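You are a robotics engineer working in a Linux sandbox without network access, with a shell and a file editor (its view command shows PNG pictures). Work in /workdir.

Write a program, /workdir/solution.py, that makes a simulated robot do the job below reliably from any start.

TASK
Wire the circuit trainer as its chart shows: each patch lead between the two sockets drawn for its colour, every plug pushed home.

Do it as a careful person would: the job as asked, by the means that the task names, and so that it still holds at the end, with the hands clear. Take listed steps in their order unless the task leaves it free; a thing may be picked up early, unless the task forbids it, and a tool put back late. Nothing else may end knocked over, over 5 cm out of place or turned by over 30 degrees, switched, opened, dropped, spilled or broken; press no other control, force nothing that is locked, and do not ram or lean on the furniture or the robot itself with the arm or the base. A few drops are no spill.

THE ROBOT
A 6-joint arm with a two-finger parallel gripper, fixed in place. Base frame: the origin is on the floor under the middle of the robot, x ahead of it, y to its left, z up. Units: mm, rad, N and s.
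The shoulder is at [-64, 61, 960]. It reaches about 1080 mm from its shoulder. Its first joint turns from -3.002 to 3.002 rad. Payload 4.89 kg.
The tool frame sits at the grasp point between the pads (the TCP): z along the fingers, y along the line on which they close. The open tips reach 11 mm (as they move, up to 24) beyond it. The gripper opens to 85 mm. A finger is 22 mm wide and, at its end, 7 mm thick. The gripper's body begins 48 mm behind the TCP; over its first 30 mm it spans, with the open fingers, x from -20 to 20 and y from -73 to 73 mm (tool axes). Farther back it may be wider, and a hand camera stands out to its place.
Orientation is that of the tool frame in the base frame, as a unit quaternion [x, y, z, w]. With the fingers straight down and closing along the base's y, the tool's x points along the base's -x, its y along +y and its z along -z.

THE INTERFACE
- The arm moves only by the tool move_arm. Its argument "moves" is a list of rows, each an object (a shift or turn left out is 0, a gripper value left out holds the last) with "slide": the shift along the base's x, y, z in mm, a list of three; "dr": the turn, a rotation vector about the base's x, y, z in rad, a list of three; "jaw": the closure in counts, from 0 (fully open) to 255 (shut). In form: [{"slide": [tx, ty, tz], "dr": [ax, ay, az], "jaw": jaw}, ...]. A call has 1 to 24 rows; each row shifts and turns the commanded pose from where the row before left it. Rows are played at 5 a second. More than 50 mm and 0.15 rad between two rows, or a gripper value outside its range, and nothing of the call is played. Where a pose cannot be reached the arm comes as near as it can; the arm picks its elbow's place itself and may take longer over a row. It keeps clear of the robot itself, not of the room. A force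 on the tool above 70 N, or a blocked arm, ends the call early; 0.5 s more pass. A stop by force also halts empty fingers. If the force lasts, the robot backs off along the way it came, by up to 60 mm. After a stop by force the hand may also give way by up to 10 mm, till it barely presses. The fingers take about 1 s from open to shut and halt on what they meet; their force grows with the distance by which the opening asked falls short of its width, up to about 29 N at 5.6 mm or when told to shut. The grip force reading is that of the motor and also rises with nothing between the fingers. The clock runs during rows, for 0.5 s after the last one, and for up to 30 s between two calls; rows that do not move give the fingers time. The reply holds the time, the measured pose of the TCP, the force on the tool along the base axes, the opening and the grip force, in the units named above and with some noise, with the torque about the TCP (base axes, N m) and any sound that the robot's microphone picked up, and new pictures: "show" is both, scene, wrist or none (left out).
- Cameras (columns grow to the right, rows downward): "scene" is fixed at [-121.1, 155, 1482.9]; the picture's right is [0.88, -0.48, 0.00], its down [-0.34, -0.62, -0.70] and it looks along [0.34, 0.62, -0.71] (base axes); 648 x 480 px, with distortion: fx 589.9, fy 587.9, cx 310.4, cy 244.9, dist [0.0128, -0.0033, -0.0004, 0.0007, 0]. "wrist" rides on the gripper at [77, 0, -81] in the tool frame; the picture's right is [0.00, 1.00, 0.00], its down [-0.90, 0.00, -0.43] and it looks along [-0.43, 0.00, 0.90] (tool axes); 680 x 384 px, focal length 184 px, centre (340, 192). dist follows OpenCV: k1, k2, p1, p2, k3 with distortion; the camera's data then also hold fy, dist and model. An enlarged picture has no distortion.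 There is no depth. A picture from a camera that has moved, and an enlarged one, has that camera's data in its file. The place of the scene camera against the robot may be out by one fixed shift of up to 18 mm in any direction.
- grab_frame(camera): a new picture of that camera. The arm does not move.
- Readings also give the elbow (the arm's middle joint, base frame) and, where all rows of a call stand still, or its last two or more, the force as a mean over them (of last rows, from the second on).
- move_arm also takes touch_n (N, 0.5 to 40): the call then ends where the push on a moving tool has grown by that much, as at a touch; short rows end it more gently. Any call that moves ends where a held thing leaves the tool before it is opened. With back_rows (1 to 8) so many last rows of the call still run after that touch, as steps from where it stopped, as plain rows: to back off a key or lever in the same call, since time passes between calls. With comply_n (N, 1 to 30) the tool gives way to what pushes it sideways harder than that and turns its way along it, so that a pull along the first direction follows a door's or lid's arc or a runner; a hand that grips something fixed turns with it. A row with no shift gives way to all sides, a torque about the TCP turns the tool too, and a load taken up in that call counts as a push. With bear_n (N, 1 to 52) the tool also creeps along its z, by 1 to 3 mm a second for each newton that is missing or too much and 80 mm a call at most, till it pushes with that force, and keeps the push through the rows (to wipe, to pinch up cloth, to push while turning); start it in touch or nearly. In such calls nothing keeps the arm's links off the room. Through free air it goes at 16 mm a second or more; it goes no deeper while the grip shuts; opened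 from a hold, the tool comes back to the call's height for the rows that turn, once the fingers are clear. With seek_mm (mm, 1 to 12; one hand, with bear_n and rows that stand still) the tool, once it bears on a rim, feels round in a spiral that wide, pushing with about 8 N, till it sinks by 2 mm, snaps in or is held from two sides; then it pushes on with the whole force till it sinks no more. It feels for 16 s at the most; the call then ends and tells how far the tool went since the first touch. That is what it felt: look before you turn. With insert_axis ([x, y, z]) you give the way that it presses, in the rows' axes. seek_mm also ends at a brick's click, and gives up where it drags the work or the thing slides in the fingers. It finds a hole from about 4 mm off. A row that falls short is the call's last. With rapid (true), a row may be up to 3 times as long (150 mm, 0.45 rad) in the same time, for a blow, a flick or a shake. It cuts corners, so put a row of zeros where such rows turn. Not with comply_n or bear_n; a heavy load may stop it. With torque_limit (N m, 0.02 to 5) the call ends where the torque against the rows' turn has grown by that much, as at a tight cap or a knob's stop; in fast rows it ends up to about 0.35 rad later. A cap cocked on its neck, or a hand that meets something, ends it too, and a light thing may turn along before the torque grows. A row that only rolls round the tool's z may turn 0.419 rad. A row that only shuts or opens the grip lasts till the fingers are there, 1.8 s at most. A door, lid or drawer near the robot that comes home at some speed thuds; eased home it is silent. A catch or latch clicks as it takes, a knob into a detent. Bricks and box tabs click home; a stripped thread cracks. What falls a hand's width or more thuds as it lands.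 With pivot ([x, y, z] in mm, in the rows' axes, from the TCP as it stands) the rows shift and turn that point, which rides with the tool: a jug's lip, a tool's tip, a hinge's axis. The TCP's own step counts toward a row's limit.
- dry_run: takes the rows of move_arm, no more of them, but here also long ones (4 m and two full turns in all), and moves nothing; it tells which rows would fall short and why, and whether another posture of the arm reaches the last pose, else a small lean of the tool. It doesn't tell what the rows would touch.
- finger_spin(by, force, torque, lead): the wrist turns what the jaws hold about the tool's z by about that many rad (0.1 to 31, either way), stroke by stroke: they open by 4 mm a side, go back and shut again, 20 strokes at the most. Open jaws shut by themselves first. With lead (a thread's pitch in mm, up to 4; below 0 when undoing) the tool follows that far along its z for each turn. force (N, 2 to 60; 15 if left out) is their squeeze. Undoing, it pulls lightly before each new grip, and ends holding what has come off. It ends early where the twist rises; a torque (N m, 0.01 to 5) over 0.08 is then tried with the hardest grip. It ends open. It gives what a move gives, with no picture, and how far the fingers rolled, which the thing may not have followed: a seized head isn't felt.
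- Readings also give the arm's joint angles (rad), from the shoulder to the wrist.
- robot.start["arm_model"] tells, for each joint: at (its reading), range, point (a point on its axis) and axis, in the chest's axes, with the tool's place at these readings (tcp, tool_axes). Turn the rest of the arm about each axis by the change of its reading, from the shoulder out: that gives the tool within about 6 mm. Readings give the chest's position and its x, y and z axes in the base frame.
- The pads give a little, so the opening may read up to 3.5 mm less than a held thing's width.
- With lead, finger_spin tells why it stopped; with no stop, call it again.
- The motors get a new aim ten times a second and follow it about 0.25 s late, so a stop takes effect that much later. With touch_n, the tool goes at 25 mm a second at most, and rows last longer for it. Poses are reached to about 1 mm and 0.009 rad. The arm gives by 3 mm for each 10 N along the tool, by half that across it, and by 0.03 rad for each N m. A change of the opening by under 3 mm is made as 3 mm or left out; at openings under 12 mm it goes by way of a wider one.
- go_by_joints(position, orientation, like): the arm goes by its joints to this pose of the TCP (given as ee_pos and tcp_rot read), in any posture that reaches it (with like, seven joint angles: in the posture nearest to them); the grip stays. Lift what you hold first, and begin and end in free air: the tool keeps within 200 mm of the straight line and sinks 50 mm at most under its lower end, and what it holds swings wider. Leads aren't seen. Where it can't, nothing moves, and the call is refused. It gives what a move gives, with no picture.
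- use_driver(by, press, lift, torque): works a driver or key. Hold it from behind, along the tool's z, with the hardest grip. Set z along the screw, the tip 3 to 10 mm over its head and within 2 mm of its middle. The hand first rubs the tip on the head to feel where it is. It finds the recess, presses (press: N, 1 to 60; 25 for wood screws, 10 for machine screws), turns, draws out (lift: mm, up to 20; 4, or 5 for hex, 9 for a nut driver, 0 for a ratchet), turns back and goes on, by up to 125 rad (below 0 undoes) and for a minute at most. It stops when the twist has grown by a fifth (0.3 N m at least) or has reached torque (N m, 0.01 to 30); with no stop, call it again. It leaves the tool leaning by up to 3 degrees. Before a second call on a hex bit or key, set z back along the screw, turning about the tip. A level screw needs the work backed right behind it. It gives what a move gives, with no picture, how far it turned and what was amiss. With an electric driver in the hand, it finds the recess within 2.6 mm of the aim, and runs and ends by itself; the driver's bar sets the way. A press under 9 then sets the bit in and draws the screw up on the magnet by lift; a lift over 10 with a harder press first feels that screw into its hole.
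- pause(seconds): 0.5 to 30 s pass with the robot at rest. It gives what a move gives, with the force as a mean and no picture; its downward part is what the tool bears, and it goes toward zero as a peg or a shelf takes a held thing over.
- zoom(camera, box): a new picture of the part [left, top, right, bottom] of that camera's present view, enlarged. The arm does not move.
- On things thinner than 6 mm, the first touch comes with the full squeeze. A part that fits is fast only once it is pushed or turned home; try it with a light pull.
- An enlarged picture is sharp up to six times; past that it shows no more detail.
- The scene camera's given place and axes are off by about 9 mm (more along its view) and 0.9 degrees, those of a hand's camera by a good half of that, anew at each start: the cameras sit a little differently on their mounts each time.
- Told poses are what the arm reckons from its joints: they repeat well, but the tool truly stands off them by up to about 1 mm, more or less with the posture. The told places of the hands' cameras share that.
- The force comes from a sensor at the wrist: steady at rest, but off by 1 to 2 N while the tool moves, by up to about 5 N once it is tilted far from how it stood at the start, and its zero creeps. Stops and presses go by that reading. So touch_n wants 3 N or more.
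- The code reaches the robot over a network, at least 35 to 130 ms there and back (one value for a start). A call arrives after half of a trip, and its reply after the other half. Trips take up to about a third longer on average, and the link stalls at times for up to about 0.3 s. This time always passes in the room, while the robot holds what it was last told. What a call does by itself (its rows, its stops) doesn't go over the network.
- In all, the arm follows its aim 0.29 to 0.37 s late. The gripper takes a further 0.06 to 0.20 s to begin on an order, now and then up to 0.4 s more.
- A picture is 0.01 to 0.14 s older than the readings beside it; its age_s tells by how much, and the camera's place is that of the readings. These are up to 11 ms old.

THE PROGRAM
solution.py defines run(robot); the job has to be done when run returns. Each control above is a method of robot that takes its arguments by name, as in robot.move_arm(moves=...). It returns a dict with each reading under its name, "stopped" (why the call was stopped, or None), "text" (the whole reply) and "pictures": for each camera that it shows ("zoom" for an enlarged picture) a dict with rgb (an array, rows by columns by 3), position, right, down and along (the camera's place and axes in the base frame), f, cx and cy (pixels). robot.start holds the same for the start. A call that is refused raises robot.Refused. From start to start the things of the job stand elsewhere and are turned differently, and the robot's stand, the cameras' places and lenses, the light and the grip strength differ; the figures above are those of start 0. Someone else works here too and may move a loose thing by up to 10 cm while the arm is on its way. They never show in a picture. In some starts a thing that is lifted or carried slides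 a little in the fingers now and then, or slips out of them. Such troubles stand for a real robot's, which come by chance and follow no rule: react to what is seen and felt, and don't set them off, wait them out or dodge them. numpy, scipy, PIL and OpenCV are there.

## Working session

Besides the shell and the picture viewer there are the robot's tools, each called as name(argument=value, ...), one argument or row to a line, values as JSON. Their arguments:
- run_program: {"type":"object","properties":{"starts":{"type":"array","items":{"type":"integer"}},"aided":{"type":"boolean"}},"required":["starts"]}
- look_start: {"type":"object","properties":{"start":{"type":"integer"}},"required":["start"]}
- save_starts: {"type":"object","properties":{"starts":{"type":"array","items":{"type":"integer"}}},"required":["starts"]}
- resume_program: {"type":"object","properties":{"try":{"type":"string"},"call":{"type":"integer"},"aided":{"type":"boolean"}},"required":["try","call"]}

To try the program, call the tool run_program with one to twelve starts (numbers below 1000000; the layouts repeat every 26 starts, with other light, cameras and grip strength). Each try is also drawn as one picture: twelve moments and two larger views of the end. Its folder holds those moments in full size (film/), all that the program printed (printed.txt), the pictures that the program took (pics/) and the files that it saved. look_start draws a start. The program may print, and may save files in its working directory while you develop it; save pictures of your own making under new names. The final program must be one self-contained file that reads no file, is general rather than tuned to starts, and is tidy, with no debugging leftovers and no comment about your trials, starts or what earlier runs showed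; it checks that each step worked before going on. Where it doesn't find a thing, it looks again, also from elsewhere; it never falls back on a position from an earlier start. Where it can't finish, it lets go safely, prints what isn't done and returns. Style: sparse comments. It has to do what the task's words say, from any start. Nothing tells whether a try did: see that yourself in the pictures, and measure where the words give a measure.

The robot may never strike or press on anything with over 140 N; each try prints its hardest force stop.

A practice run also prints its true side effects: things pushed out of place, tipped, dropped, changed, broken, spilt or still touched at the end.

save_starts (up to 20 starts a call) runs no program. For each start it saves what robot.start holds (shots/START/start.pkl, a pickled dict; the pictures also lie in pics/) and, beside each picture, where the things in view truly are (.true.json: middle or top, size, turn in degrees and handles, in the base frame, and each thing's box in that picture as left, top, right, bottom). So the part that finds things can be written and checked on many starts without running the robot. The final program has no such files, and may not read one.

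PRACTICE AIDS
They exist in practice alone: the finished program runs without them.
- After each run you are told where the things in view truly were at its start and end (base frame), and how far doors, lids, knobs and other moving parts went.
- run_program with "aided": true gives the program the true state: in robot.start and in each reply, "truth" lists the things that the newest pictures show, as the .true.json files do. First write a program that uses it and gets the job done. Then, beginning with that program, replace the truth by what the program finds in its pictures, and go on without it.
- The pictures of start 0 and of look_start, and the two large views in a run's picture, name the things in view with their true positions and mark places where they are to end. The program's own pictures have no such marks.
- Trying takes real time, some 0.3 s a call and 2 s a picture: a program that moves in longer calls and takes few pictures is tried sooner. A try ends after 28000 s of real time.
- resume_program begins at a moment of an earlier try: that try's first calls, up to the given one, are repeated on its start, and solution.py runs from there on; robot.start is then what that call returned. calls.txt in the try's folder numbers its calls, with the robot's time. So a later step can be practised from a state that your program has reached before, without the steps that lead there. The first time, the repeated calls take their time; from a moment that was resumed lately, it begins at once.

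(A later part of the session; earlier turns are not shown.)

run_program(
  starts=[0,13,21],
)

```text
start 0: the program ran to its end; ended at 1119 s after 604 calls; force stops 0; side effects: none; picture: runs/011_start0/film.png
truly, at the start (base frame, mm): red patch lead middle [300.0, 781.0, 744.0]; red patch plug middle [218.0, 845.0, 745.0], turned 42.0 degrees; red patch plug middle [237.0, 869.0, 745.0], turned 40.0 degrees; orange patch lead middle [193.0, 578.0, 742.0]; orange patch plug middle [105.0, 638.0, 745.0], turned 45.0 degrees; orange patch plug middle [132.0, 665.0, 745.0], turned 45.0 degrees; yellow patch lead middle [190.0, 676.0, 742.0]; yellow patch plug middle [90.0, 709.0, 745.0], turned 62.0 degrees; yellow patch plug middle [108.0, 743.0, 745.0], turned 62.0 degrees; green patch lead middle [127.0, 503.0, 742.0]; green patch plug middle [21.0, 509.0, 745.0], turned 76.0 degrees; green patch plug middle [30.0, 546.0, 745.0], turned 76.0 degrees; blue patch lead middle [379.0, 772.0, 742.0]; blue patch plug middle [319.0, 859.0, 745.0], turned 24.0 degrees; blue patch plug middle [353.0, 874.0, 745.0], turned 24.0 degrees; purple patch lead middle [254.0, 749.0, 742.0]
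truly, at the end (base frame, mm): red patch lead middle [14.0, 650.0, 777.0]; red patch plug middle [14.0, 727.0, 780.0], turned 45.0 degrees; red patch plug middle [-85.0, 628.0, 780.0], turned 46.0 degrees; orange patch lead middle [87.0, 718.0, 779.0]; orange patch plug middle [36.0, 750.0, 780.0], turned 45.0 degrees; orange patch plug middle [113.0, 826.0, 780.0], turned 44.0 degrees; yellow patch lead middle [242.0, 815.0, 760.0]; yellow patch plug middle [135.0, 849.0, 780.0], turned 45.0 degrees; yellow patch plug middle [212.0, 925.0, 780.0], turned 45.0 degrees; green patch lead middle [263.0, 854.0, 770.0]; green patch plug middle [163.0, 875.0, 780.0], turned 45.0 degrees; green patch plug middle [234.0, 948.0, 780.0], turned 43.0 degrees; blue patch lead middle [221.0, 787.0, 768.0]; blue patch plug middle [309.0, 831.0, 748.0], turned -54.0 degrees; blue patch plug middle [189.0, 893.0, 780.0], turned 42.0 degrees; purple patch lead middle [69.0, 669.0, 765.0]
 plug [-69. -59.25 5.75] 0.23 0.0 0.78 grip [-74.42 -13.67 18.75] [0.14 0. 0. ] 15 2.35 0.00 cable!
 laying down!
 TROUBLE the fingers shut on nothing
 laying down!
 laying down!
 plug [-39.25 176.5 5.5 ] 0.12 0.0 0.78 grip [-71.47 -21.92 25.15] [0.32 0. 0. ] 15 2.37 0.00 cable!
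 laying down!
 laying down!
 laying down!
 laying down!
 pushed [-2.44 -0.57 0.51] [-26.38 7.23 0.81] !
 seated 6.75 !
 caught! [-136.56 -224.09 59.56] [ 2.19 -3.61 -0.7 ] stopped in row 3: the force on the tool changed by as much as was asked; the commanded pose now l
 caught! [-136.77 -222.88 59.06] [-0.07 -1.06 0.3 ] stopped in row 1: the held thing left the tool; the commanded pose is now the measured one
 laying down!
 caught! [-135.05 -177.06 127.66] [ 3.04 -0.35 -1.9 ] stopped in row 2: the force on the tool changed by as much as was asked; the commanded pose now 
 plug [-139. -200.5 9. ] -2.05 0.25 0.76 grip [ 33.19 134.25 39.22] [-0.86 0. 0. ] 15 3.17 0.02 cable!
 laying down!
 caught! [-144.05 -67.88 129.06] [ 4.81 -2.97 -2.1 ] stopped in row 3: the force on the tool changed by as much as was asked; the commanded pose now l
seated 13

start 13: the program ran to its end; ended at 1072 s after 578 calls; force stops 0; side effects: none; picture: runs/011_start13/film.png
truly, at the start (base frame, mm): red patch lead middle [267.0, 744.0, 742.0]; red patch plug middle [181.0, 806.0, 745.0], turned 44.0 degrees; red patch plug middle [208.0, 832.0, 745.0], turned 44.0 degrees; orange patch lead middle [157.0, 553.0, 742.0]; orange patch plug middle [61.0, 598.0, 745.0], turned 54.0 degrees; orange patch plug middle [83.0, 629.0, 745.0], turned 54.0 degrees; yellow patch lead middle [129.0, 640.0, 742.0]; yellow patch plug middle [44.0, 705.0, 745.0], turned 38.0 degrees; yellow patch plug middle [75.0, 728.0, 745.0], turned 38.0 degrees; green patch lead middle [50.0, 455.0, 742.0]; green patch plug middle [-52.0, 484.0, 745.0], turned 64.0 degrees; green patch plug middle [-35.0, 518.0, 745.0], turned 63.0 degrees; blue patch lead middle [375.0, 722.0,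 742.0]; blue patch plug middle [292.0, 788.0, 745.0], turned 41.0 degrees; blue patch plug middle [320.0, 813.0, 745.0], turned 41.0 degrees; purple patch lead middle [222.0, 695.0, 742.0]
truly, at the end (base frame, mm): red patch lead middle [4.0, 584.0, 759.0]; red patch plug middle [-121.0, 593.0, 780.0], turned 45.0 degrees; red patch plug middle [-21.0, 692.0, 780.0], turned 45.0 degrees; orange patch lead middle [111.0, 684.0, 761.0]; orange patch plug middle [1.0, 715.0, 780.0], turned 45.0 degrees; orange patch plug middle [77.0, 791.0, 780.0], turned 45.0 degrees; yellow patch lead middle [210.0, 783.0, 761.0]; yellow patch plug middle [100.0, 814.0, 780.0], turned 45.0 degrees; yellow patch plug middle [176.0, 890.0, 780.0], turned 45.0 degrees; green patch lead middle [227.0, 861.0, 770.0]; green patch plug middle [127.0, 840.0, 780.0], turned 45.0 degrees; green patch plug middle [199.0, 913.0, 780.0], turned -135.0 degrees; blue patch lead middle [115.0, 756.0, 786.0]; blue patch plug middle [28.0, 741.0, 780.0], turned 167.0 degrees; blue patch plug middle [150.0, 863.0, 780.0], turned 45.0 degrees; purple patch lead middle [217.0, 689.0, 742.0]
 missed! [-13.99 -0.05 0.02] [-0.35 -0.07 1.6 ]
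 plug [-97.5 -27.75 7. ] 0.92 0.01 0.75 grip [-35.18 -53.37 18.8 ] [1.02 0. 0. ] 15 3.02 0.05 cable!
 laying down!
 laying down!
 plug [-109. -78.25 11. ] -1.49 0.26 0.65 grip [-3.48 62.05 32.24] [-1.6 0. 0. ] 15 2.77 0.03 cable!
 laying down!
 laying down!
 plug [-167. 136.75 7. ] 1.67 0.02 0.89 grip [ 6.95 -81.86 22.96] [4.71 0.3 0. ] 15 6.14 0.20 cable!
 laying down!
 plug [-209.25 113.75 6.5 ] 1.59 0.01 0.86 grip [ 2.2 -63.47 22.37] [1.5 0. 0. ] 15 5.58 0.22 cable!
 laying down!
 laying down!
 touched at! [ 0.04 -1.16 8.98]
 TROUBLE the fingers met something
 touched at! [-1.05 -1.09 6.88]
 TROUBLE the fingers met something
 plug [-193.75 95. 11. ] 1.67 0.05 0.93 grip [ 3.37 -39.66 17.61] [1.67 0. 0. ] 15 2.73 0.04 cable!
 laying down!
 laying down!
 caught! [-239.92 157.9 29.05] [ 0.07 -0.21 0.8 ] stopped in row 6: the force on the tool changed by as much as was asked; the commanded pose now lies
 laying down!
 caught! [-170.33 -209.71 33.15] [ 0.71 -0.42 1.5 ] stopped in row 5: the force on the tool changed by as much as was asked; the commanded pose now li
seated 12

start 21: the program ran to its end; ended at 964 s after 554 calls; force stops 0; side effects: none; picture: runs/011_start21/film.png
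truly, at the start (base frame, mm): red patch lead middle [690.0, 401.0, 742.0]; red patch plug middle [698.0, 507.0, 745.0], turned -15.0 degrees; red patch plug middle [735.0, 497.0, 745.0], turned -15.0 degrees; orange patch lead middle [466.0, 344.0, 743.0]; orange patch plug middle [461.0, 449.0, 746.0], turned -7.0 degrees; orange patch plug middle [500.0, 444.0, 746.0], turned -7.0 degrees; yellow patch lead middle [530.0, 422.0, 742.0]; yellow patch plug middle [475.0, 511.0, 745.0], turned -6.0 degrees; yellow patch plug middle [513.0, 507.0, 745.0], turned -6.0 degrees; green patch lead middle [273.0, 391.0, 742.0]; green patch plug middle [285.0, 497.0, 745.0], turned -16.0 degrees; green patch plug middle [321.0, 486.0, 745.0], turned -16.0 degrees; blue patch lead middle [815.0, 447.0, 742.0]; blue patch plug middle [839.0, 550.0, 745.0], turned -23.0 degrees; blue patch plug middle [874.0, 535.0, 745.0], turned -23.0 degrees; purple patch lead middle [618.0, 405.0, 742.0]
truly, at the end (base frame, mm): red patch lead middle [690.0, 401.0, 742.0]; red patch plug middle [698.0, 507.0, 745.0], turned -15.0 degrees; red patch plug middle [735.0, 497.0, 745.0], turned -15.0 degrees; orange patch lead middle [559.0, 454.0, 764.0]; orange patch plug middle [506.0, 553.0, 780.0], turned 0.0 degrees; orange patch plug middle [614.0, 554.0, 780.0], turned 0.0 degrees; yellow patch lead middle [718.0, 464.0, 760.0]; yellow patch plug middle [646.0, 554.0, 780.0], turned 0.0 degrees; yellow patch plug middle [754.0, 554.0, 780.0], turned 0.0 degrees; green patch lead middle [749.0, 465.0, 769.0]; green patch plug middle [684.0, 554.0, 780.0], turned 0.0 degrees; green patch plug middle [786.0, 554.0, 780.0], turned 180.0 degrees; blue patch lead middle [629.0, 475.0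, 767.0]; blue patch plug middle [716.0, 554.0, 780.0], turned 0.0 degrees; blue patch plug middle [544.0, 554.0, 780.0], turned 0.0 degrees; purple patch lead middle [569.0, 379.0, 764.0]
 plug [-28. 52. 7.] 0.14 0.02 0.64 grip [-75.09 -0.57 23.47] [-0.15 0. 0. ] 15 3.35 0.06 cable!
 caught! [-101.09 51.07 83.42] [ 3.3 0.7 -2.5] stopped in row 4: the force on the tool changed by as much as was asked; the commanded pose now lies on
 caught! [-103.29 52.97 83.12] [ 6.6 0.1 -3.9] stopped in row 1: the force on the tool changed by as much as was asked; the commanded pose now lies on
 plug [-35.25 37.75 8.75] -0.10 0.24 0.55 grip [-83.18 18.9 30.92] [-0.5 0. 0. ] 15 2.98 0.03 cable!
 caught! [-117.1 56.57 92.42] [ 4.8 0.6 -2.9] stopped in row 4: the force on the tool changed by as much as was asked; the commanded pose now lies on 
 caught! [-119.5 58.06 92.32] [ 7.6 0.6 -3.5] stopped in row 1: the force on the tool changed by as much as was asked; the commanded pose now lies on 
 TROUBLE the lead slipped out
 touched at! [-0.01 -0.05 2.65]
 TROUBLE the plug is not where it was
 plug [-60.75 12.25 12. ] -0.73 0.47 0.58 grip [-68.5 64.28 27.83] [-0.84 0. 0. ] 15 3.66 0.07 cable!
 caught! [-127.2 77.86 126.82] [ 5.6 1. -2.2] stopped in row 6: the force on the tool changed by as much as was asked; the commanded pose now lies on 
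 caught! [-132.5 79.16 125.42] [ 6. 3. -4.7] stopped in row 1: the force on the tool changed by as much as was asked; the commanded pose now lies on t
 TROUBLE the plug is not where it was
 laying down!
 laying down!
 caught! [-182.4 67.14 36.02] [-1.4 -0.3 -1. ] stopped in row 5: the force on the tool changed by as much as was asked; the commanded pose now lies on
 laying down!
 caught! [-209.3 71.03 30.22] [-0.2 0.4 0.3] stopped in row 6: the force on the tool changed by as much as was asked; the commanded pose now lies on t
 laying down!
 caught! [-170.01 85.75 32.52] [0.1 0.1 1. ] stopped in row 5: the force on the tool changed by as much as was asked; the commanded pose now lies on t
 laying down!
 TROUBLE the fingers shut on nothing
seated 12
```

```bash
cd /workdir && ls && wc -l src/*.py && cat src/10_base.py src/20_trainer.py
```

```text
__pycache__
ba0.py
ba1.py
exp1.py
explib.py
kv.py
lib.py
mk.sh
mont.py
old
pics
runs
shots
solution.py
src
start0
t1.py
t2.py
t3.py
t4.py
t_arm.py
t_black.py
t_col.py
t_find.py
t_hand.py
t_plug.py
t_reach.py
t_show.py
util.py
view
  104 src/10_base.py
  133 src/20_trainer.py
  234 src/30_plugs.py
  126 src/40_arm.py
   81 src/50_grips.py
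  304 src/60_job.py
   32 src/90_dev.py
 1014 total
"""Wire the circuit trainer as its chart shows.

Work is done in the bench frame: origin on the table under the middle of the socket row,
x into the trainer's front, y to the left, z up. A heading of 0 points at the trainer.
"""
from dataclasses import dataclass
from itertools import product

import cv2
import numpy as np
from scipy.optimize import least_squares, linear_sum_assignment
from scipy.spatial.transform import Rotation

COLOURS = ("red", "orange", "yellow", "green", "blue", "purple", "black")
CHART_INKS = np.array([[0.85, 0.24, 0.24], [1.0, 0.56, 0.22], [1.0, 0.85, 0.26], [0.26, 0.6, 0.36],
                       [0.25, 0.43, 0.85], [0.6, 0.34, 0.75], [0.22, 0.22, 0.23]])  # relative to the paper
# log(R/G), log(G/B) and brightness against the wood, in three lights: the lead colours, then the background.
SHADES = np.array([[[0.65, -0.22, -0.1], [0.85, -0.2, -0.22], [0.8, 0.0, -0.4]],
                   [[0.32, 0.25, 0.0], [0.39, 0.52, -0.11], [0.48, 0.9, -0.3]],
                   [[0.0, 0.62, 0.03], [0.02, 0.9, -0.06], [0.04, 1.25, -0.2]],
                   [[-0.7, 0.1, -0.12], [-0.95, 0.3, -0.22], [-0.7, 0.38, -0.38]],
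                   [[-0.45, -0.75, -0.05], [-0.6, -0.85, -0.17], [-0.35, -0.65, -0.36]],
                   [[0.13, -0.75, 0.0], [0.27, -0.92, -0.1], [0.28, -0.62, -0.33]],
                   [[-0.16, -0.31, -0.24], [-0.13, -0.25, -0.45], [-0.02, -0.08, -0.58]],
                   [[0.0, 0.0, 0.05], [0.04, 0.08, -0.22], [-0.17, -0.28, 0.12]]])
PARTS = ("BATTERY", "METER", "FUSE", "LAMP", "SWITCH", "MOTOR", "DIMMER")

# Sizes in mm.
USUAL_TABLE = 740.0
SOCKET_Z = 40.5
SOCKETS = np.array([[0.0, 70.0 * (3 - i // 2) + 16.0 - 32.0 * (i % 2), SOCKET_Z] for i in range(14)])
TRAINER_TOP, TRAINER_SIDE = 75.0, 250.0
TABLE_LOW, TABLE_HIGH = (-298, -470), (90, 470)
BODY, HALF, PIN, BOOT = 13.0, 5.5, 15.0, 9.0  # plug: half length, half width, pin and boot lengths
TIPS = 24.0  # nearly shut finger tips beyond the TCP

X, Y, Z = np.eye(3)
HOMES = SOCKETS - BODY * X
FINGERS_DOWN = np.diag([-1.0, 1.0, -1.0])


class Trouble(Exception):
    """A step did not work."""


def wrap(angle):
    return (angle + np.pi) % (2 * np.pi) - np.pi


def turn(axis, angle):
    return Rotation.from_rotvec(axis * angle).as_matrix()


def ahead(heading):
    return np.array([np.cos(heading), np.sin(heading), 0.0])


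def socket_name(index):
    return PARTS[index // 2] + "+-"[index % 2]


@dataclass
class Frame:
    origin: np.ndarray
    yaw: float

    def to_base(self, points):
        return self.origin + np.asarray(points) @ turn(Z, self.yaw).T

    def from_base(self, points):
        return (np.asarray(points) - self.origin) @ turn(Z, self.yaw)


BASE = Frame(np.zeros(3), 0.0)


class View:
    """A picture with its camera placed in a frame; mount corrects the told camera pose."""

    def __init__(self, picture, frame=BASE, mount=np.zeros(6)):
        self.picture = picture
        self.rgb = picture["rgb"]
        axes = np.column_stack([picture[k] for k in ("right", "down", "along")])
        self.position = frame.from_base(picture["position"] + axes @ mount[:3])
        self.axes = turn(Z, -frame.yaw) @ axes @ Rotation.from_rotvec(mount[3:]).as_matrix()
        self.focal = np.array([picture["f"], picture.get("fy", picture["f"])])
        self.centre = np.array([picture["cx"], picture["cy"]]) - 0.5

    def project(self, points):
        local = (np.asarray(points) - self.position) @ self.axes
        return self.centre + self.focal * local[..., :2] / np.maximum(local[..., 2:], 1e-3)

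    def at_height(self, pixel, z):
        ray = self.axes @ np.append((np.asarray(pixel) - self.centre) / self.focal, 1.0)
        return self.position + ray * (z - self.position[2]) / ray[2]

    def sample(self, image, points):
        """Values of an image at a 2D array of points; 0 outside the picture."""
        pixels = np.clip(self.project(points), -99, 9999).astype(np.float32)
        return cv2.remap(image, pixels[..., 0], pixels[..., 1], cv2.INTER_LINEAR)


def grid(origin, across, down, columns, rows):
    return origin + np.asarray(columns)[None, :, None] * across + np.asarray(rows)[:, None, None] * down


# ---------------------------------------------------------------- trainer and chart

def tone_maps(rgb):
    """Rough maps of pale, dark, yellow, red and wooden areas."""
    hue, sat, val = cv2.split(cv2.cvtColor(rgb.astype(np.float32) / 255, cv2.COLOR_RGB2HSV))
    val /= np.percentile(val, 90)
    maps = dict(pale=(sat < 0.25) & (val > 0.55), dark=val < 0.4,
                yellow=(hue > 41) & (hue < 68) & (sat > 0.6) & (val > 0.5),
                red=((hue < 14) | (hue > 340)) & (sat > 0.5),
                wood=(hue > 18) & (hue < 52) & (sat > 0.3))
    return {k: m.astype(np.float32) for k, m in maps.items()}


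def find_trainer(view):
    """Rough bench frame from the look of the trainer's top, with a score from 0 to 1."""
    top = TRAINER_TOP
    disc = np.array([50.0, -140.0, top + 31])
    row = np.linspace(-235, 235, 12)
    marks = [("pale", [[12, y, top] for y in row]),
             ("pale", [[x, y, top] for x in (30, 55, 80) for y in (35, -35, -240)]),
             ("dark", [[x, y, top + 18] for x in (40, 60) for y in (190, 230)]),
             ("dark", [[50, -210, top + 8]]),
             ("red", [[50, -70, top + 8]]),
             ("yellow", [disc + 10 * ahead(a) for a in np.arange(6)]),
             ("wood", [[-30, y, 0] for y in row])]
    maps = {k: cv2.GaussianBlur(m, (0, 0), 1.5) for k, m in tone_maps(view.rgb).items()}

    def best_of(poses):
        cos, sin = np.cos(poses[:, 3:]), np.sin(poses[:, 3:])
        score = 0
        for tone, points in marks:
            x, y, z = (np.array(points, float) - disc).T
            placed = poses[:, None, :3] + np.stack([cos * x - sin * y, sin * x + cos * y, z + 0 * cos], -1)
            score = score + view.sample(maps[tone], placed).mean(1) / len(marks)
        return score.max(), poses[score.argmax()]

    blobs = cv2.morphologyEx((maps["yellow"] > 0.5).astype(np.uint8), cv2.MORPH_OPEN, np.ones((3, 3)))
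    steps = np.array([[x, y, 0, a] for x in range(-8, 9, 4) for y in range(-8, 9, 4)
                      for a in np.arange(-np.pi, np.pi, 0.02)])
    found = [best_of(steps + np.append(view.at_height(seed, USUAL_TABLE + disc[2]), 0))
             for seed in cv2.connectedComponentsWithStats(blobs)[3][1:]]
    if not found:
        return 0.0, None
    score, pose = max(found, key=lambda f: f[0])
    return score, Frame(pose[:3] - turn(Z, pose[3]) @ disc, pose[3])


def find_sockets(view):
    """Pixels of the printed socket discs, by socket number."""
    step = 0.25
    ys, zs = np.arange(-310, 310, step), np.arange(-15, 100, step)
    face = view.sample(view.rgb, grid(0.0, Y, Z, ys, zs)).astype(np.float32)
    green = cv2.GaussianBlur(face[..., 1], (0, 0), 1.5)
    paper = cv2.morphologyEx(green, cv2.MORPH_CLOSE, np.ones((101, 101)))
    discs = []
    for outline in cv2.findContours((green < 0.62 * paper).astype(np.uint8), cv2.RETR_LIST,
                                    cv2.CHAIN_APPROX_NONE)[0]:
        m = cv2.moments(outline)
        radius = cv2.minEnclosingCircle(outline)[1]
        if 110 < m["m00"] * step ** 2 < 300 and m["m00"] > 0.72 * np.pi * radius ** 2:
            u, v = m["m10"] / m["m00"], m["m01"] / m["m00"]
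            r, g, _ = face[int(v), max(int(u) - 24, 0):int(u) + 25].mean(0)
            discs.append((ys[0] + u * step, zs[0] + v * step, r < 1.7 * g))
    if len(discs) < 4:
        return {}
    y, z, black = np.array(discs).T
    line = np.polyval(np.polyfit(y, z, 1, w=np.abs(z - np.median(z)) < 15), y)
    unlike = (black[:, None] != np.arange(14) % 2) | (np.abs(z - line) > 3)[:, None]
    tries = [np.abs(y[:, None] - SOCKETS[:, 1] * scale - shift) + 99 * unlike
             for scale in np.arange(0.88, 1.12, 0.01) for shift in range(-32, 33, 2)]
    gaps = min(tries, key=lambda g: np.minimum(g.min(1), 5).sum())
    return {int(g.argmin()): view.project([0, y[k], z[k]]) for k, g in enumerate(gaps) if g.min() < 4}


def calibrate(sightings, bench, mount):
    """Fit the bench frame and the hand camera's mounting error to the sockets seen."""

    def misses(p):
        frame = Frame(p[:3], p[3])
        return np.concatenate([(View(picture, frame, p[4:]).project(SOCKETS[list(seen)])
                                - list(seen.values())).ravel() * 184 / picture["f"]
                               for picture, seen in sightings])

    def residuals(p):
        return np.concatenate([misses(p) / 0.25, p[4:7] / 4, p[7:] / 0.007])

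    p = least_squares(residuals, np.r_[bench.origin, bench.yaw, mount], loss="soft_l1",
                      x_scale=[1, 1, 1, 0.003, 1, 1, 1, 0.003, 0.003, 0.003]).x
    return Frame(p[:3], p[3]), p[4:], np.median(np.abs(misses(p)))


def chart_plane(ys, heights):
    """Points on the leaning board behind the trainer, roughly."""
    return grid(np.array([110.0, 0, 90]), Y, np.array([0.3, 0, 0.954]), ys, heights)


def read_chart(view):
    """The two socket numbers for each colour, or None if the chart is not clear."""
    step = 0.5
    chart = view.sample(view.rgb, chart_plane(np.arange(300, -300, -step), np.arange(400, 60, -step)))
    chart = chart.astype(np.float32) + 1
    chart /= cv2.blur(cv2.morphologyEx(chart, cv2.MORPH_CLOSE, np.ones((71, 71))), (41, 41))
    ink = cv2.morphologyEx((chart[..., 1] < 0.6).astype(np.uint8), cv2.MORPH_OPEN,
                           cv2.getStructuringElement(cv2.MORPH_ELLIPSE, (13, 13)))
    _, _, stats, centres = cv2.connectedComponentsWithStats(ink)
    wide, high = stats[:, 2] * step, stats[:, 3] * step
    discs = centres[(wide > 10) & (wide < 22) & (high > 6) & (high < 24)]
    for u, v in discs:
        for slope in np.arange(-0.1, 0.1, 0.01):
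            row = discs[np.abs(discs[:, 1] - v - slope * (discs[:, 0] - u)) < 4 / step]
            row = row[np.argsort(row[:, 0])]
            gaps = np.diff(row[:, 0])
            if len(row) == 14 and gaps.max() < 1.6 * gaps.min():
                wiring = read_lines(chart, row, gaps.mean())
                if wiring:
                    return wiring
    return None


def read_lines(chart, discs, pitch):
    """Match the lines that leave the drawn sockets with the colours, two for each."""
    inks = []
    for u, v in discs:
        stub = chart[int(v + 0.55 * pitch):int(v + 0.75 * pitch), int(u - 0.25 * pitch):int(u + 0.25 * pitch)]
        stub = stub.mean(0)
        inks.append(stub[stub.sum(1).argmin()])
    misfit = np.linalg.norm(np.array(inks)[:, None] - np.repeat(CHART_INKS, 2, 0), axis=2)
    sockets, ends = linear_sum_assignment(misfit)
    if misfit[sockets, ends].max() > 0.35:
        return None
    return {colour: sockets[ends // 2 == k].tolist() for k, colour in enumerate(COLOURS)}
```

```bash
cd /workdir && cat src/30_plugs.py src/40_arm.py
```

```text
# ---------------------------------------------------------------- leads and plugs

@dataclass
class Plug:
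    colour: str
    centre: np.ndarray  # of the body
    heading: float
    pitch: float = 0.0  # pin down
    score: float = 0.0

    @property
    def axes(self):
        return turn(Z, self.heading) @ turn(Y, self.pitch)


def lattice(*ranges):
    return np.array(list(product(*ranges)), float)


def climb(value, start, steps, rounds=4):
    """Pattern search for a maximum; the steps are halved each round."""
    best = np.array(start, float)
    top = value(best)
    moves = np.concatenate([steps, np.negative(steps)])
    for size in 0.5 ** np.arange(rounds):
        for _ in range(12):
            values = [value(best + size * move) for move in moves]
            if max(values) <= top:
                break
            best, top = best + size * moves[np.argmax(values)], max(values)
    return best


def lead_maps(rgb):
    """For each pixel, its share of each lead colour."""
    red, green, blue = cv2.split(np.log(cv2.GaussianBlur(rgb.astype(np.float32), (0, 0), 0.8) + 4))
    shade = np.dstack([red - green, green - blue, 0.4 * (red + green + blue) / 3])
    wood = np.array([0.21, 0.34, np.median(shade[..., 2])])
    for spread in (0.25, 0.12):
        near = shade[::4, ::4][np.linalg.norm(shade[::4, ::4, :2] - wood[:2], axis=2) < spread]
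        if len(near) > 200:
            wood = np.median(near, 0)
    shade = (shade - wood).astype(np.float32)
    misfit = np.dstack([np.min([((shade - s) ** 2).sum(2) for s in lights], 0) for lights in np.float32(SHADES)])
    share = np.exp((misfit.min(2, keepdims=True) - misfit) / 0.03)
    return (share / share.sum(2, keepdims=True))[..., :len(COLOURS)]


PLUG_BODY = lattice((0.4 - BODY, BODY - 0.4), (0.4 - HALF, HALF - 0.4), (0.4 - HALF, HALF - 0.4))
PLUG_BOOT = np.array([[x, r * np.cos(a), r * np.sin(a)] for x, r in ((-BODY, 4.2), (-BODY - BOOT, 2.5))
                      for a in np.arange(8) * np.pi / 4])


def silhouette(view, centre, axes):
    """A plug's body and boot as a mask of the picture."""
    mask = np.zeros(view.rgb.shape[:2], np.uint8)
    for part in (PLUG_BODY, PLUG_BOOT):
        pixels = np.clip(view.project(centre + part @ axes.T), -9999, 9999)
        cv2.fillConvexPoly(mask, cv2.convexHull(np.int32(pixels * 16)), 255, cv2.LINE_AA, 4)
    return mask


def table_part(view, seated):
    """Where a hand camera picture looks at the table, past the gripper, the trainer and seated plugs."""
    rows, columns = np.indices(view.rgb.shape[:2])
    right, down = (columns - view.centre[0]) / view.focal[0], (rows - view.centre[1]) / view.focal[1]
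    hidden = (down > 0.13) & (np.abs(right) < 0.62 + down)
    rays = np.dstack([right, down, np.ones_like(down)]) @ view.axes.T
    spots = view.position[:2] + rays[..., :2] * view.position[2] / np.maximum(-rays[..., 2:], 1e-3)
    hidden |= ((spots < TABLE_LOW) | (spots > TABLE_HIGH)).any(2)
    behind = (spots[..., 0] + 1) / np.maximum(spots[..., 0] - view.position[0], 1e-3)
    hidden |= (behind > 0) & (np.abs(spots[..., 1] + behind * (view.position[1] - spots[..., 1])) < TRAINER_SIDE + 8)
    for socket in seated:
        hidden |= cv2.dilate(silhouette(view, HOMES[socket], np.eye(3)), np.ones((5, 5))) > 0
    return ~hidden


class Leads:
    """Where the leads lie, as far as some pictures agree."""

    def __init__(self, views, seated):
        self.views = views
        self.maps = [np.dstack([lead_maps(view.rgb), np.ones(view.rgb.shape[:2], np.float32)])
                     * table_part(view, seated)[..., None] for view in views]
        self.halves = [(m[..., :4].copy(), m[..., 4:].copy()) for m in self.maps]

    def shares(self, points):
        """Each colour's share at a 2D array of points, and where they are seen at all."""
        total, count, least = 0, 0, 1
        for view, halves in zip(self.views, self.halves):
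            values = np.dstack([view.sample(half, points) for half in halves])
            seen = values[..., -1:] > 0.99
            total, count = total + values[..., :-1] * seen, count + seen
            least = np.minimum(least, values[..., :-1].sum(2, keepdims=True) + ~seen)
        return np.clip(3 * total / np.maximum(count, 1) - 1, 0, least).astype(np.float32), count[..., 0] > 0

    def plugs(self, colours, low=TABLE_LOW, high=TABLE_HIGH, height=HALF):
        """Plug-shaped things of each colour at a height, best first."""
        shares, seen = self.shares(grid(height * Z, X, Y, np.arange(low[0], high[0]), np.arange(low[1], high[1])))
        bare = np.float32(seen - shares.sum(2))
        return {colour: [Plug(colour, np.append(spot + low, height), heading, 0.0, score)
                         for spot, heading, score in plug_shapes(shares[..., COLOURS.index(colour)].copy(), bare)]
                for colour in colours}

    def locate(self, rough):
        """The full pose of the plug near a rough one, or None."""
        colour, middle = rough.colour, rough.centre[:2]
        found = [plug for height in np.arange(HALF, 60, 5)
                 for plug in self.plugs([colour], middle - 55, middle + 55, height)[colour]]
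        if not found:
            return None
        plug = max(found, key=lambda p: p.score - np.linalg.norm(p.centre - rough.centre) / 150)
        evidence = [m[..., COLOURS.index(colour)] + m[..., :-1].sum(2) - m[..., -1] for m in self.maps]

        def masks(p):
            return [silhouette(view, p[:3], Plug(colour, p[:3], *p[3:]).axes) for view in self.views]

        def match(p):
            return sum(cv2.sumElems(cv2.multiply(e, mask, dtype=cv2.CV_32F))[0] for e, mask in zip(evidence, masks(p)))

        area = max(sum(mask.sum() for mask in masks(np.r_[plug.centre, plug.heading, 0])), 1)
        p = climb(lambda p: match(p) / area - 0.05 * abs(p[4]) - 0.1 * max(HALF + BODY * abs(p[4]) - p[2], 0),
                  np.r_[plug.centre, plug.heading, 0], np.r_[np.diag([2, 2, 2, 0.1, 0.1]), [[0, 0, 2, 0, 0.15]]])
        return Plug(colour, p[:3], p[3], p[4], match(p) / area)

    def cable(self, plug):
        """Points along a plug's cable, each with the heading there."""
        point, heading, pitch = plug.centre - (BODY + BOOT) * plug.axes[:, 0], plug.heading, plug.pitch
        bends = lattice(np.linspace(-0.6, 0.6, 13), np.linspace(-0.4, 0.4, 5))
        path = []
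        for _ in range(22):
            ways = -np.array([Plug("", point, heading + a, pitch + b).axes[:, 0] for a, b in bends])
            probes = point + ways[:, None] * np.array([4, 8, 12, 16])[:, None]
            probes[..., 2] = np.maximum(probes[..., 2], 2)
            scores = self.shares(probes)[0][..., COLOURS.index(plug.colour)].mean(1) - 0.15 * np.abs(bends).sum(1)
            best = scores.argmax()
            if scores[best] < 0.2:
                break
            point, heading, pitch = probes[best, :2].mean(0), heading + bends[best, 0], pitch + bends[best, 1]
            pitch = max(pitch, (2 - point[2]) / 16)
            path.append((point, heading))
        return path


def plug_shapes(own, bare):
    """Place, heading and score of the plug outlines in a map with 1 mm cells."""
    spots = np.argwhere(cv2.blur(own, (7, 7))[::2, ::2] > 0.55)[:30000, ::-1] * 2.0
    if not len(spots):
        return []
    evidence = own - bare
    parts = [(evidence, 0.7, lattice(np.linspace(-11.5, 11.5, 8), (-4, -1.5, 1.5, 4))),
             (evidence, 0.2, lattice((-20, -17, -14), (-1.8, 1.8))),
             (evidence, 0.1, lattice((-24, -27, -30), (0,))),
             (own, -0.35, lattice(np.linspace(-12, 12, 5), (-10, 10))),
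             (own, -0.3, lattice((17, 20), (-4.5, -3.5, 3.5, 4.5))),
             (own, -0.15, lattice((33, 37), (-2, 0, 2))),
             (own, -0.15, lattice((-23, -26), (-6, 6)))]
    headings = np.arange(-np.pi, np.pi, np.pi / 36)
    scores = np.array([sum(weight * cv2.remap(image, np.float32(spots[:, None] + offsets @ turn(Z, h)[:2, :2].T),
                                              None, cv2.INTER_LINEAR).mean(1)
                           for image, weight, offsets in parts) for h in headings])
    found = []
    for k in np.argsort(-scores.max(0)):
        if scores[:, k].max() < 0.3 or len(found) == 4:
            break
        gaps = [np.abs((spots[k] - spot) @ turn(Z, heading)[:2, :2]) for spot, heading, _ in found]
        if all(along > 22 or across > 9 for along, across in gaps):
            found.append((spots[k], headings[scores[:, k].argmax()], scores[:, k].max()))
    return found


def plug_edges(slant):
    """Groups of edge points of a plug seen from behind and above, and their normals in the picture."""
    down = np.array([np.cos(slant), 0, np.sin(slant)])
    bevel, end, base = 1.6, 2.5, 4.15
    arc, rear = np.linspace(-1, 1, 8), -BODY - BOOT
    groups = [
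        [(np.array([BODY - bevel, 3.5 * a, HALF - bevel]) + bevel * down, (0, 1)) for a in arc],
        [((BODY + PIN - 2) * X + 2 * (np.cos(a) * down + np.sin(a) * Y), (np.sin(a), np.cos(a))) for a in 1.2 * arc],
        [((rear, end * np.sin(a), end * np.cos(a)), (0.6 * np.sin(a), np.cos(a))) for a in arc],
        [((rear, end * np.sin(a), -end * np.cos(a)), (0.6 * np.sin(a), -np.cos(a)))
         for a in np.sign(arc) * 0.75 + 0.65 * arc],
        [(np.array([bevel - BODY, np.sign(a) * 3.85 + a, bevel - HALF]) - (bevel - 0.45 * a * a) * down, (0.8 * a, -1))
         for a in arc],
        [((-BODY, base * np.sin(a), base * np.cos(a)), (0.6 * np.sin(a), np.cos(a))) for a in arc],
        *([((rear + t * BOOT, side * (end + t * (base - end)), -0.3), (side, -0.2)) for t in 0.3 + 0.3 * arc]
          for side in (-1, 1))]
    normals = np.array([[normal for _, normal in group] for group in groups], float)
    return (np.array([[point for point, _ in group] for group in groups], float),
            normals / np.linalg.norm(normals, axis=2, keepdims=True))


class CloseUp:
    """Matches a plug's edges in a picture taken from behind it, near an expected pose."""
    WEIGHTS = np.array([3, 3, 2, 2, 2, 1, 1, 1]) / 15
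    CHANNELS = np.float32([[0.58, 0.58, 0.58], [1.4, -1.4, 0], [0.8, 0.8, -1.6]])

    def __init__(self, view, centre, axes):
        self.view, self.centre, self.axes = view, centre, axes
        ray = (centre - view.position) @ axes
        self.slant = np.arctan2(ray[0], -ray[2])
        image = np.log(view.rgb.astype(np.float32) + 6) @ self.CHANNELS.T
        self.slopes = {blur: [cv2.Sobel(cv2.GaussianBlur(image, (0, 0), blur), -1, dx, 1 - dx, ksize=1) * blur
                              for dx in (1, 0)] for blur in (1.0, 2.5)}

    def match(self, shifts, pitch, blur=1.0):
        points, normals = plug_edges(self.slant + pitch)
        placed = self.centre + (points.reshape(-1, 3) @ turn(Y, pitch).T + shifts[:, None]) @ self.axes.T
        across = sum(self.view.sample(slope, placed).reshape(-1, *points.shape) * normals[..., k, None]
                     for k, slope in enumerate(self.slopes[blur]))
        return np.sqrt(np.linalg.norm(across.mean(2), axis=2)) @ self.WEIGHTS

    def held(self):
        """Shift and pitch against the expected pose, and how well the edges match."""
        ways = turn(Y, -self.slant).T  # down the picture, across it, toward the camera
        shifts = lattice(np.arange(-9, 9, 0.33), np.arange(-1.5, 2.1, 0.5), (-4, 0, 4))
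        pitches = np.arange(-0.5, 0.5, 0.03)
        scores = np.array([self.match(shifts @ ways, pitch, 2.5) for pitch in pitches]) - 0.0003 * shifts[:, 2] ** 2
        row, column = np.unravel_index(scores.argmax(), scores.shape)
        pose = np.append(shifts[column], pitches[row])
        steps = np.r_[np.diag([0.3, 0.3, 1.5, 0.02]), [[0, 0, 1.5, 0.02], [0.15, 0, 1.5, 0.02]]]
        for blur in (2.5, 1.0):
            pose = climb(lambda p: self.match(p[None, :3] @ ways, p[3], blur)[0] - 0.0003 * p[2] ** 2, pose, steps, 3)
        return pose[:3] @ ways, pose[3], self.match(pose[None, :3] @ ways, pose[3])[0]

    def gap(self, colour):
        """How far a plug stands out from the expected pose along its axis, or None if it is not there."""
        shifts = lattice(np.arange(-12, 1.5, 0.25), (-0.5, 0, 0.5), (0,))
        shift = shifts[self.match(shifts, 0.0, 2.5).argmax()]
        top = self.centre + (shift + lattice(range(-20, 11, 2), (-1.5, 1.5), (3.5,))) @ self.axes.T
        own = self.view.sample(lead_maps(self.view.rgb)[..., COLOURS.index(colour)].copy(), top[None])
        return -shift[0] if own.mean() > 0.5 else None


# ---------------------------------------------------------------- arm

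def attitude(heading, tilt=0.0, roll=0.0):
    """Tool axes: fingers down, forward by tilt and to the left by roll, the camera behind them."""
    return turn(Z, heading) @ turn(X, roll) @ FINGERS_DOWN @ turn(Y, -tilt)


class Arm:
    """Moves and pictures in the bench frame."""

    def __init__(self, robot):
        self.robot = robot
        self.reply = robot.start
        self.frame = BASE
        self.mount = np.zeros(6)
        self.aim = np.array(self.reply["ee_pos"])
        self.angles = self.measured_angles()
        self.told_camera = View(robot.start["pictures"]["wrist"], BASE)
        self.told_camera.position = (self.told_camera.position - self.aim) @ self.axes
        self.told_camera.axes = self.axes.T @ self.told_camera.axes

        model = robot.start["arm_model"]
        waist, shoulder, _, elbow, wrist, _, flange = np.array(model["point"])
        side = np.array(model["axis"][1])
        links = np.array([elbow - shoulder, wrist - elbow, flange - wrist])
        upper, fore, _ = np.linalg.norm(links - np.outer(links @ side, side), axis=1)
        self.waist = waist + self.reply["chest position"]
        self.span = upper + fore
        self.side_offset = (flange - waist) @ side
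        self.wrist_link = links[2] @ np.cross(model["axis"][6], side)
        self.tool_length = (model["tcp"] - wrist) @ model["axis"][6]

    @property
    def position(self):
        return self.frame.from_base(self.reply["ee_pos"])

    @property
    def target(self):
        return self.frame.from_base(self.aim)

    @property
    def axes(self):
        return turn(Z, -self.frame.yaw) @ Rotation.from_quat(self.reply["tcp_rot"]).as_matrix()

    @property
    def heading(self):
        return wrap(self.angles[0] - self.frame.yaw)

    @property
    def width(self):
        return self.reply["width"]

    @property
    def force(self):
        return np.array(self.reply.get("mean force", self.reply["force"])) @ turn(Z, self.frame.yaw)

    def measured_angles(self):
        """Heading in the base frame, counted as the joints are wound, tilt and roll."""
        heading, roll, back = (Rotation.from_quat(self.reply["tcp_rot"])
                               * Rotation.from_matrix(FINGERS_DOWN)).as_euler("ZXY")
        wound = self.reply["joint angles"][0] - self.reply["joint angles"][-1]
        return np.array([wound + wrap(heading - wound), -back, roll])

    def posture(self, position, heading, tilt=0.0, roll=0.0):
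        """Spare reach in mm, and the angles of the first and the last joint."""
        tool = attitude(heading + self.frame.yaw, tilt, roll)
        centre = self.frame.to_base(position) - self.tool_length * tool[:, 2] - self.waist
        first = np.arctan2(centre[1], centre[0]) - np.arcsin(min(1, self.side_offset / np.hypot(*centre[:2])))
        side = ahead(first + np.pi / 2)
        link = np.cross(tool[:, 2], side)
        link /= np.linalg.norm(link)
        spare = self.span - np.linalg.norm(centre - self.side_offset * side - self.wrist_link * link)
        return spare, first, np.arctan2(link @ tool[:, 1], -link @ tool[:, 0])

    def reaches(self, position, angles):
        spare, first, last = self.posture(position, *angles)
        return 8 < spare < 0.7 * self.span and abs(first) < 2.9 and abs(last) < 2.95

    def go(self, *waypoints, angles=None, opening=None, step=40.0, rest=0, pressing=False, **options):
        """Move through waypoints, turning on the way to the last; True if something stopped it."""
        points = [self.aim] + [self.frame.to_base(p) for p in waypoints or [self.target]]
        total = np.zeros(3)
        if angles is not None:
            _, first, last = self.posture(self.frame.from_base(points[-1]), *angles)
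            total = np.array(angles, float) - self.angles
            total[0] = first - last + wrap(angles[0] + self.frame.yaw - first + last) - self.angles[0]
        rows, axes = [], attitude(*self.angles)
        for k, (start, end) in enumerate(zip(points, points[1:]), 2):
            change = total * (k == len(points))
            count = int(max(np.linalg.norm(end - start) / step, np.linalg.norm(change) / 0.125)) + 1
            for share in np.arange(1, count + 1) / count:
                new = attitude(*(self.angles + share * change))
                rows.append({"slide": ((end - start) / count).tolist(),
                             "dr": Rotation.from_matrix(new @ axes.T).as_rotvec().tolist()})
                axes = new
        if opening is not None:
            rows[0]["jaw"] = int(np.clip(255 * (85.3 - opening) / 85.3, 0, 255))
        rows += [{"slide": [0, 0, 0]}] * rest
        for k in range(0, len(rows), 24):
            self.reply = self.robot.move_arm(moves=rows[k:k + 24], **options)
            if self.reply["stopped"]:
                break
        self.aim, self.angles = points[-1], self.angles + total
        stopped = bool(self.reply["stopped"])
        if stopped or (rest and not pressing):
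            if stopped or np.linalg.norm(self.aim - self.reply["ee_pos"]) > 1.0:
                self.aim = np.array(self.reply["ee_pos"])
            if np.abs(self.measured_angles() - self.angles).max() > 0.015:
                self.angles = self.measured_angles()
        return stopped

    def look(self, points=None):
        """A hand camera picture, enlarged to just take in the given points."""
        if points is None:
            return View(self.robot.grab_frame(camera="wrist")["pictures"]["wrist"], self.frame, self.mount)
        camera = self.told_camera
        shift = camera.axes @ self.mount[:3]
        pixels = camera.project((np.asarray(points) - self.position) @ self.axes - shift)
        size = np.array(camera.rgb.shape[1::-1])
        low, high = np.clip(pixels.min(0), 0, size), np.clip(pixels.max(0), 0, size)
        box = size * np.clip(((high - low) / size).max(), 1 / 6, 1)
        corner = np.clip((low + high - box) / 2, 0, size - box)
        reply = self.robot.zoom(camera="wrist", box=[int(v) for v in (*corner, *(corner + box))])
        return View(reply["pictures"]["zoom"], self.frame, self.mount)
```

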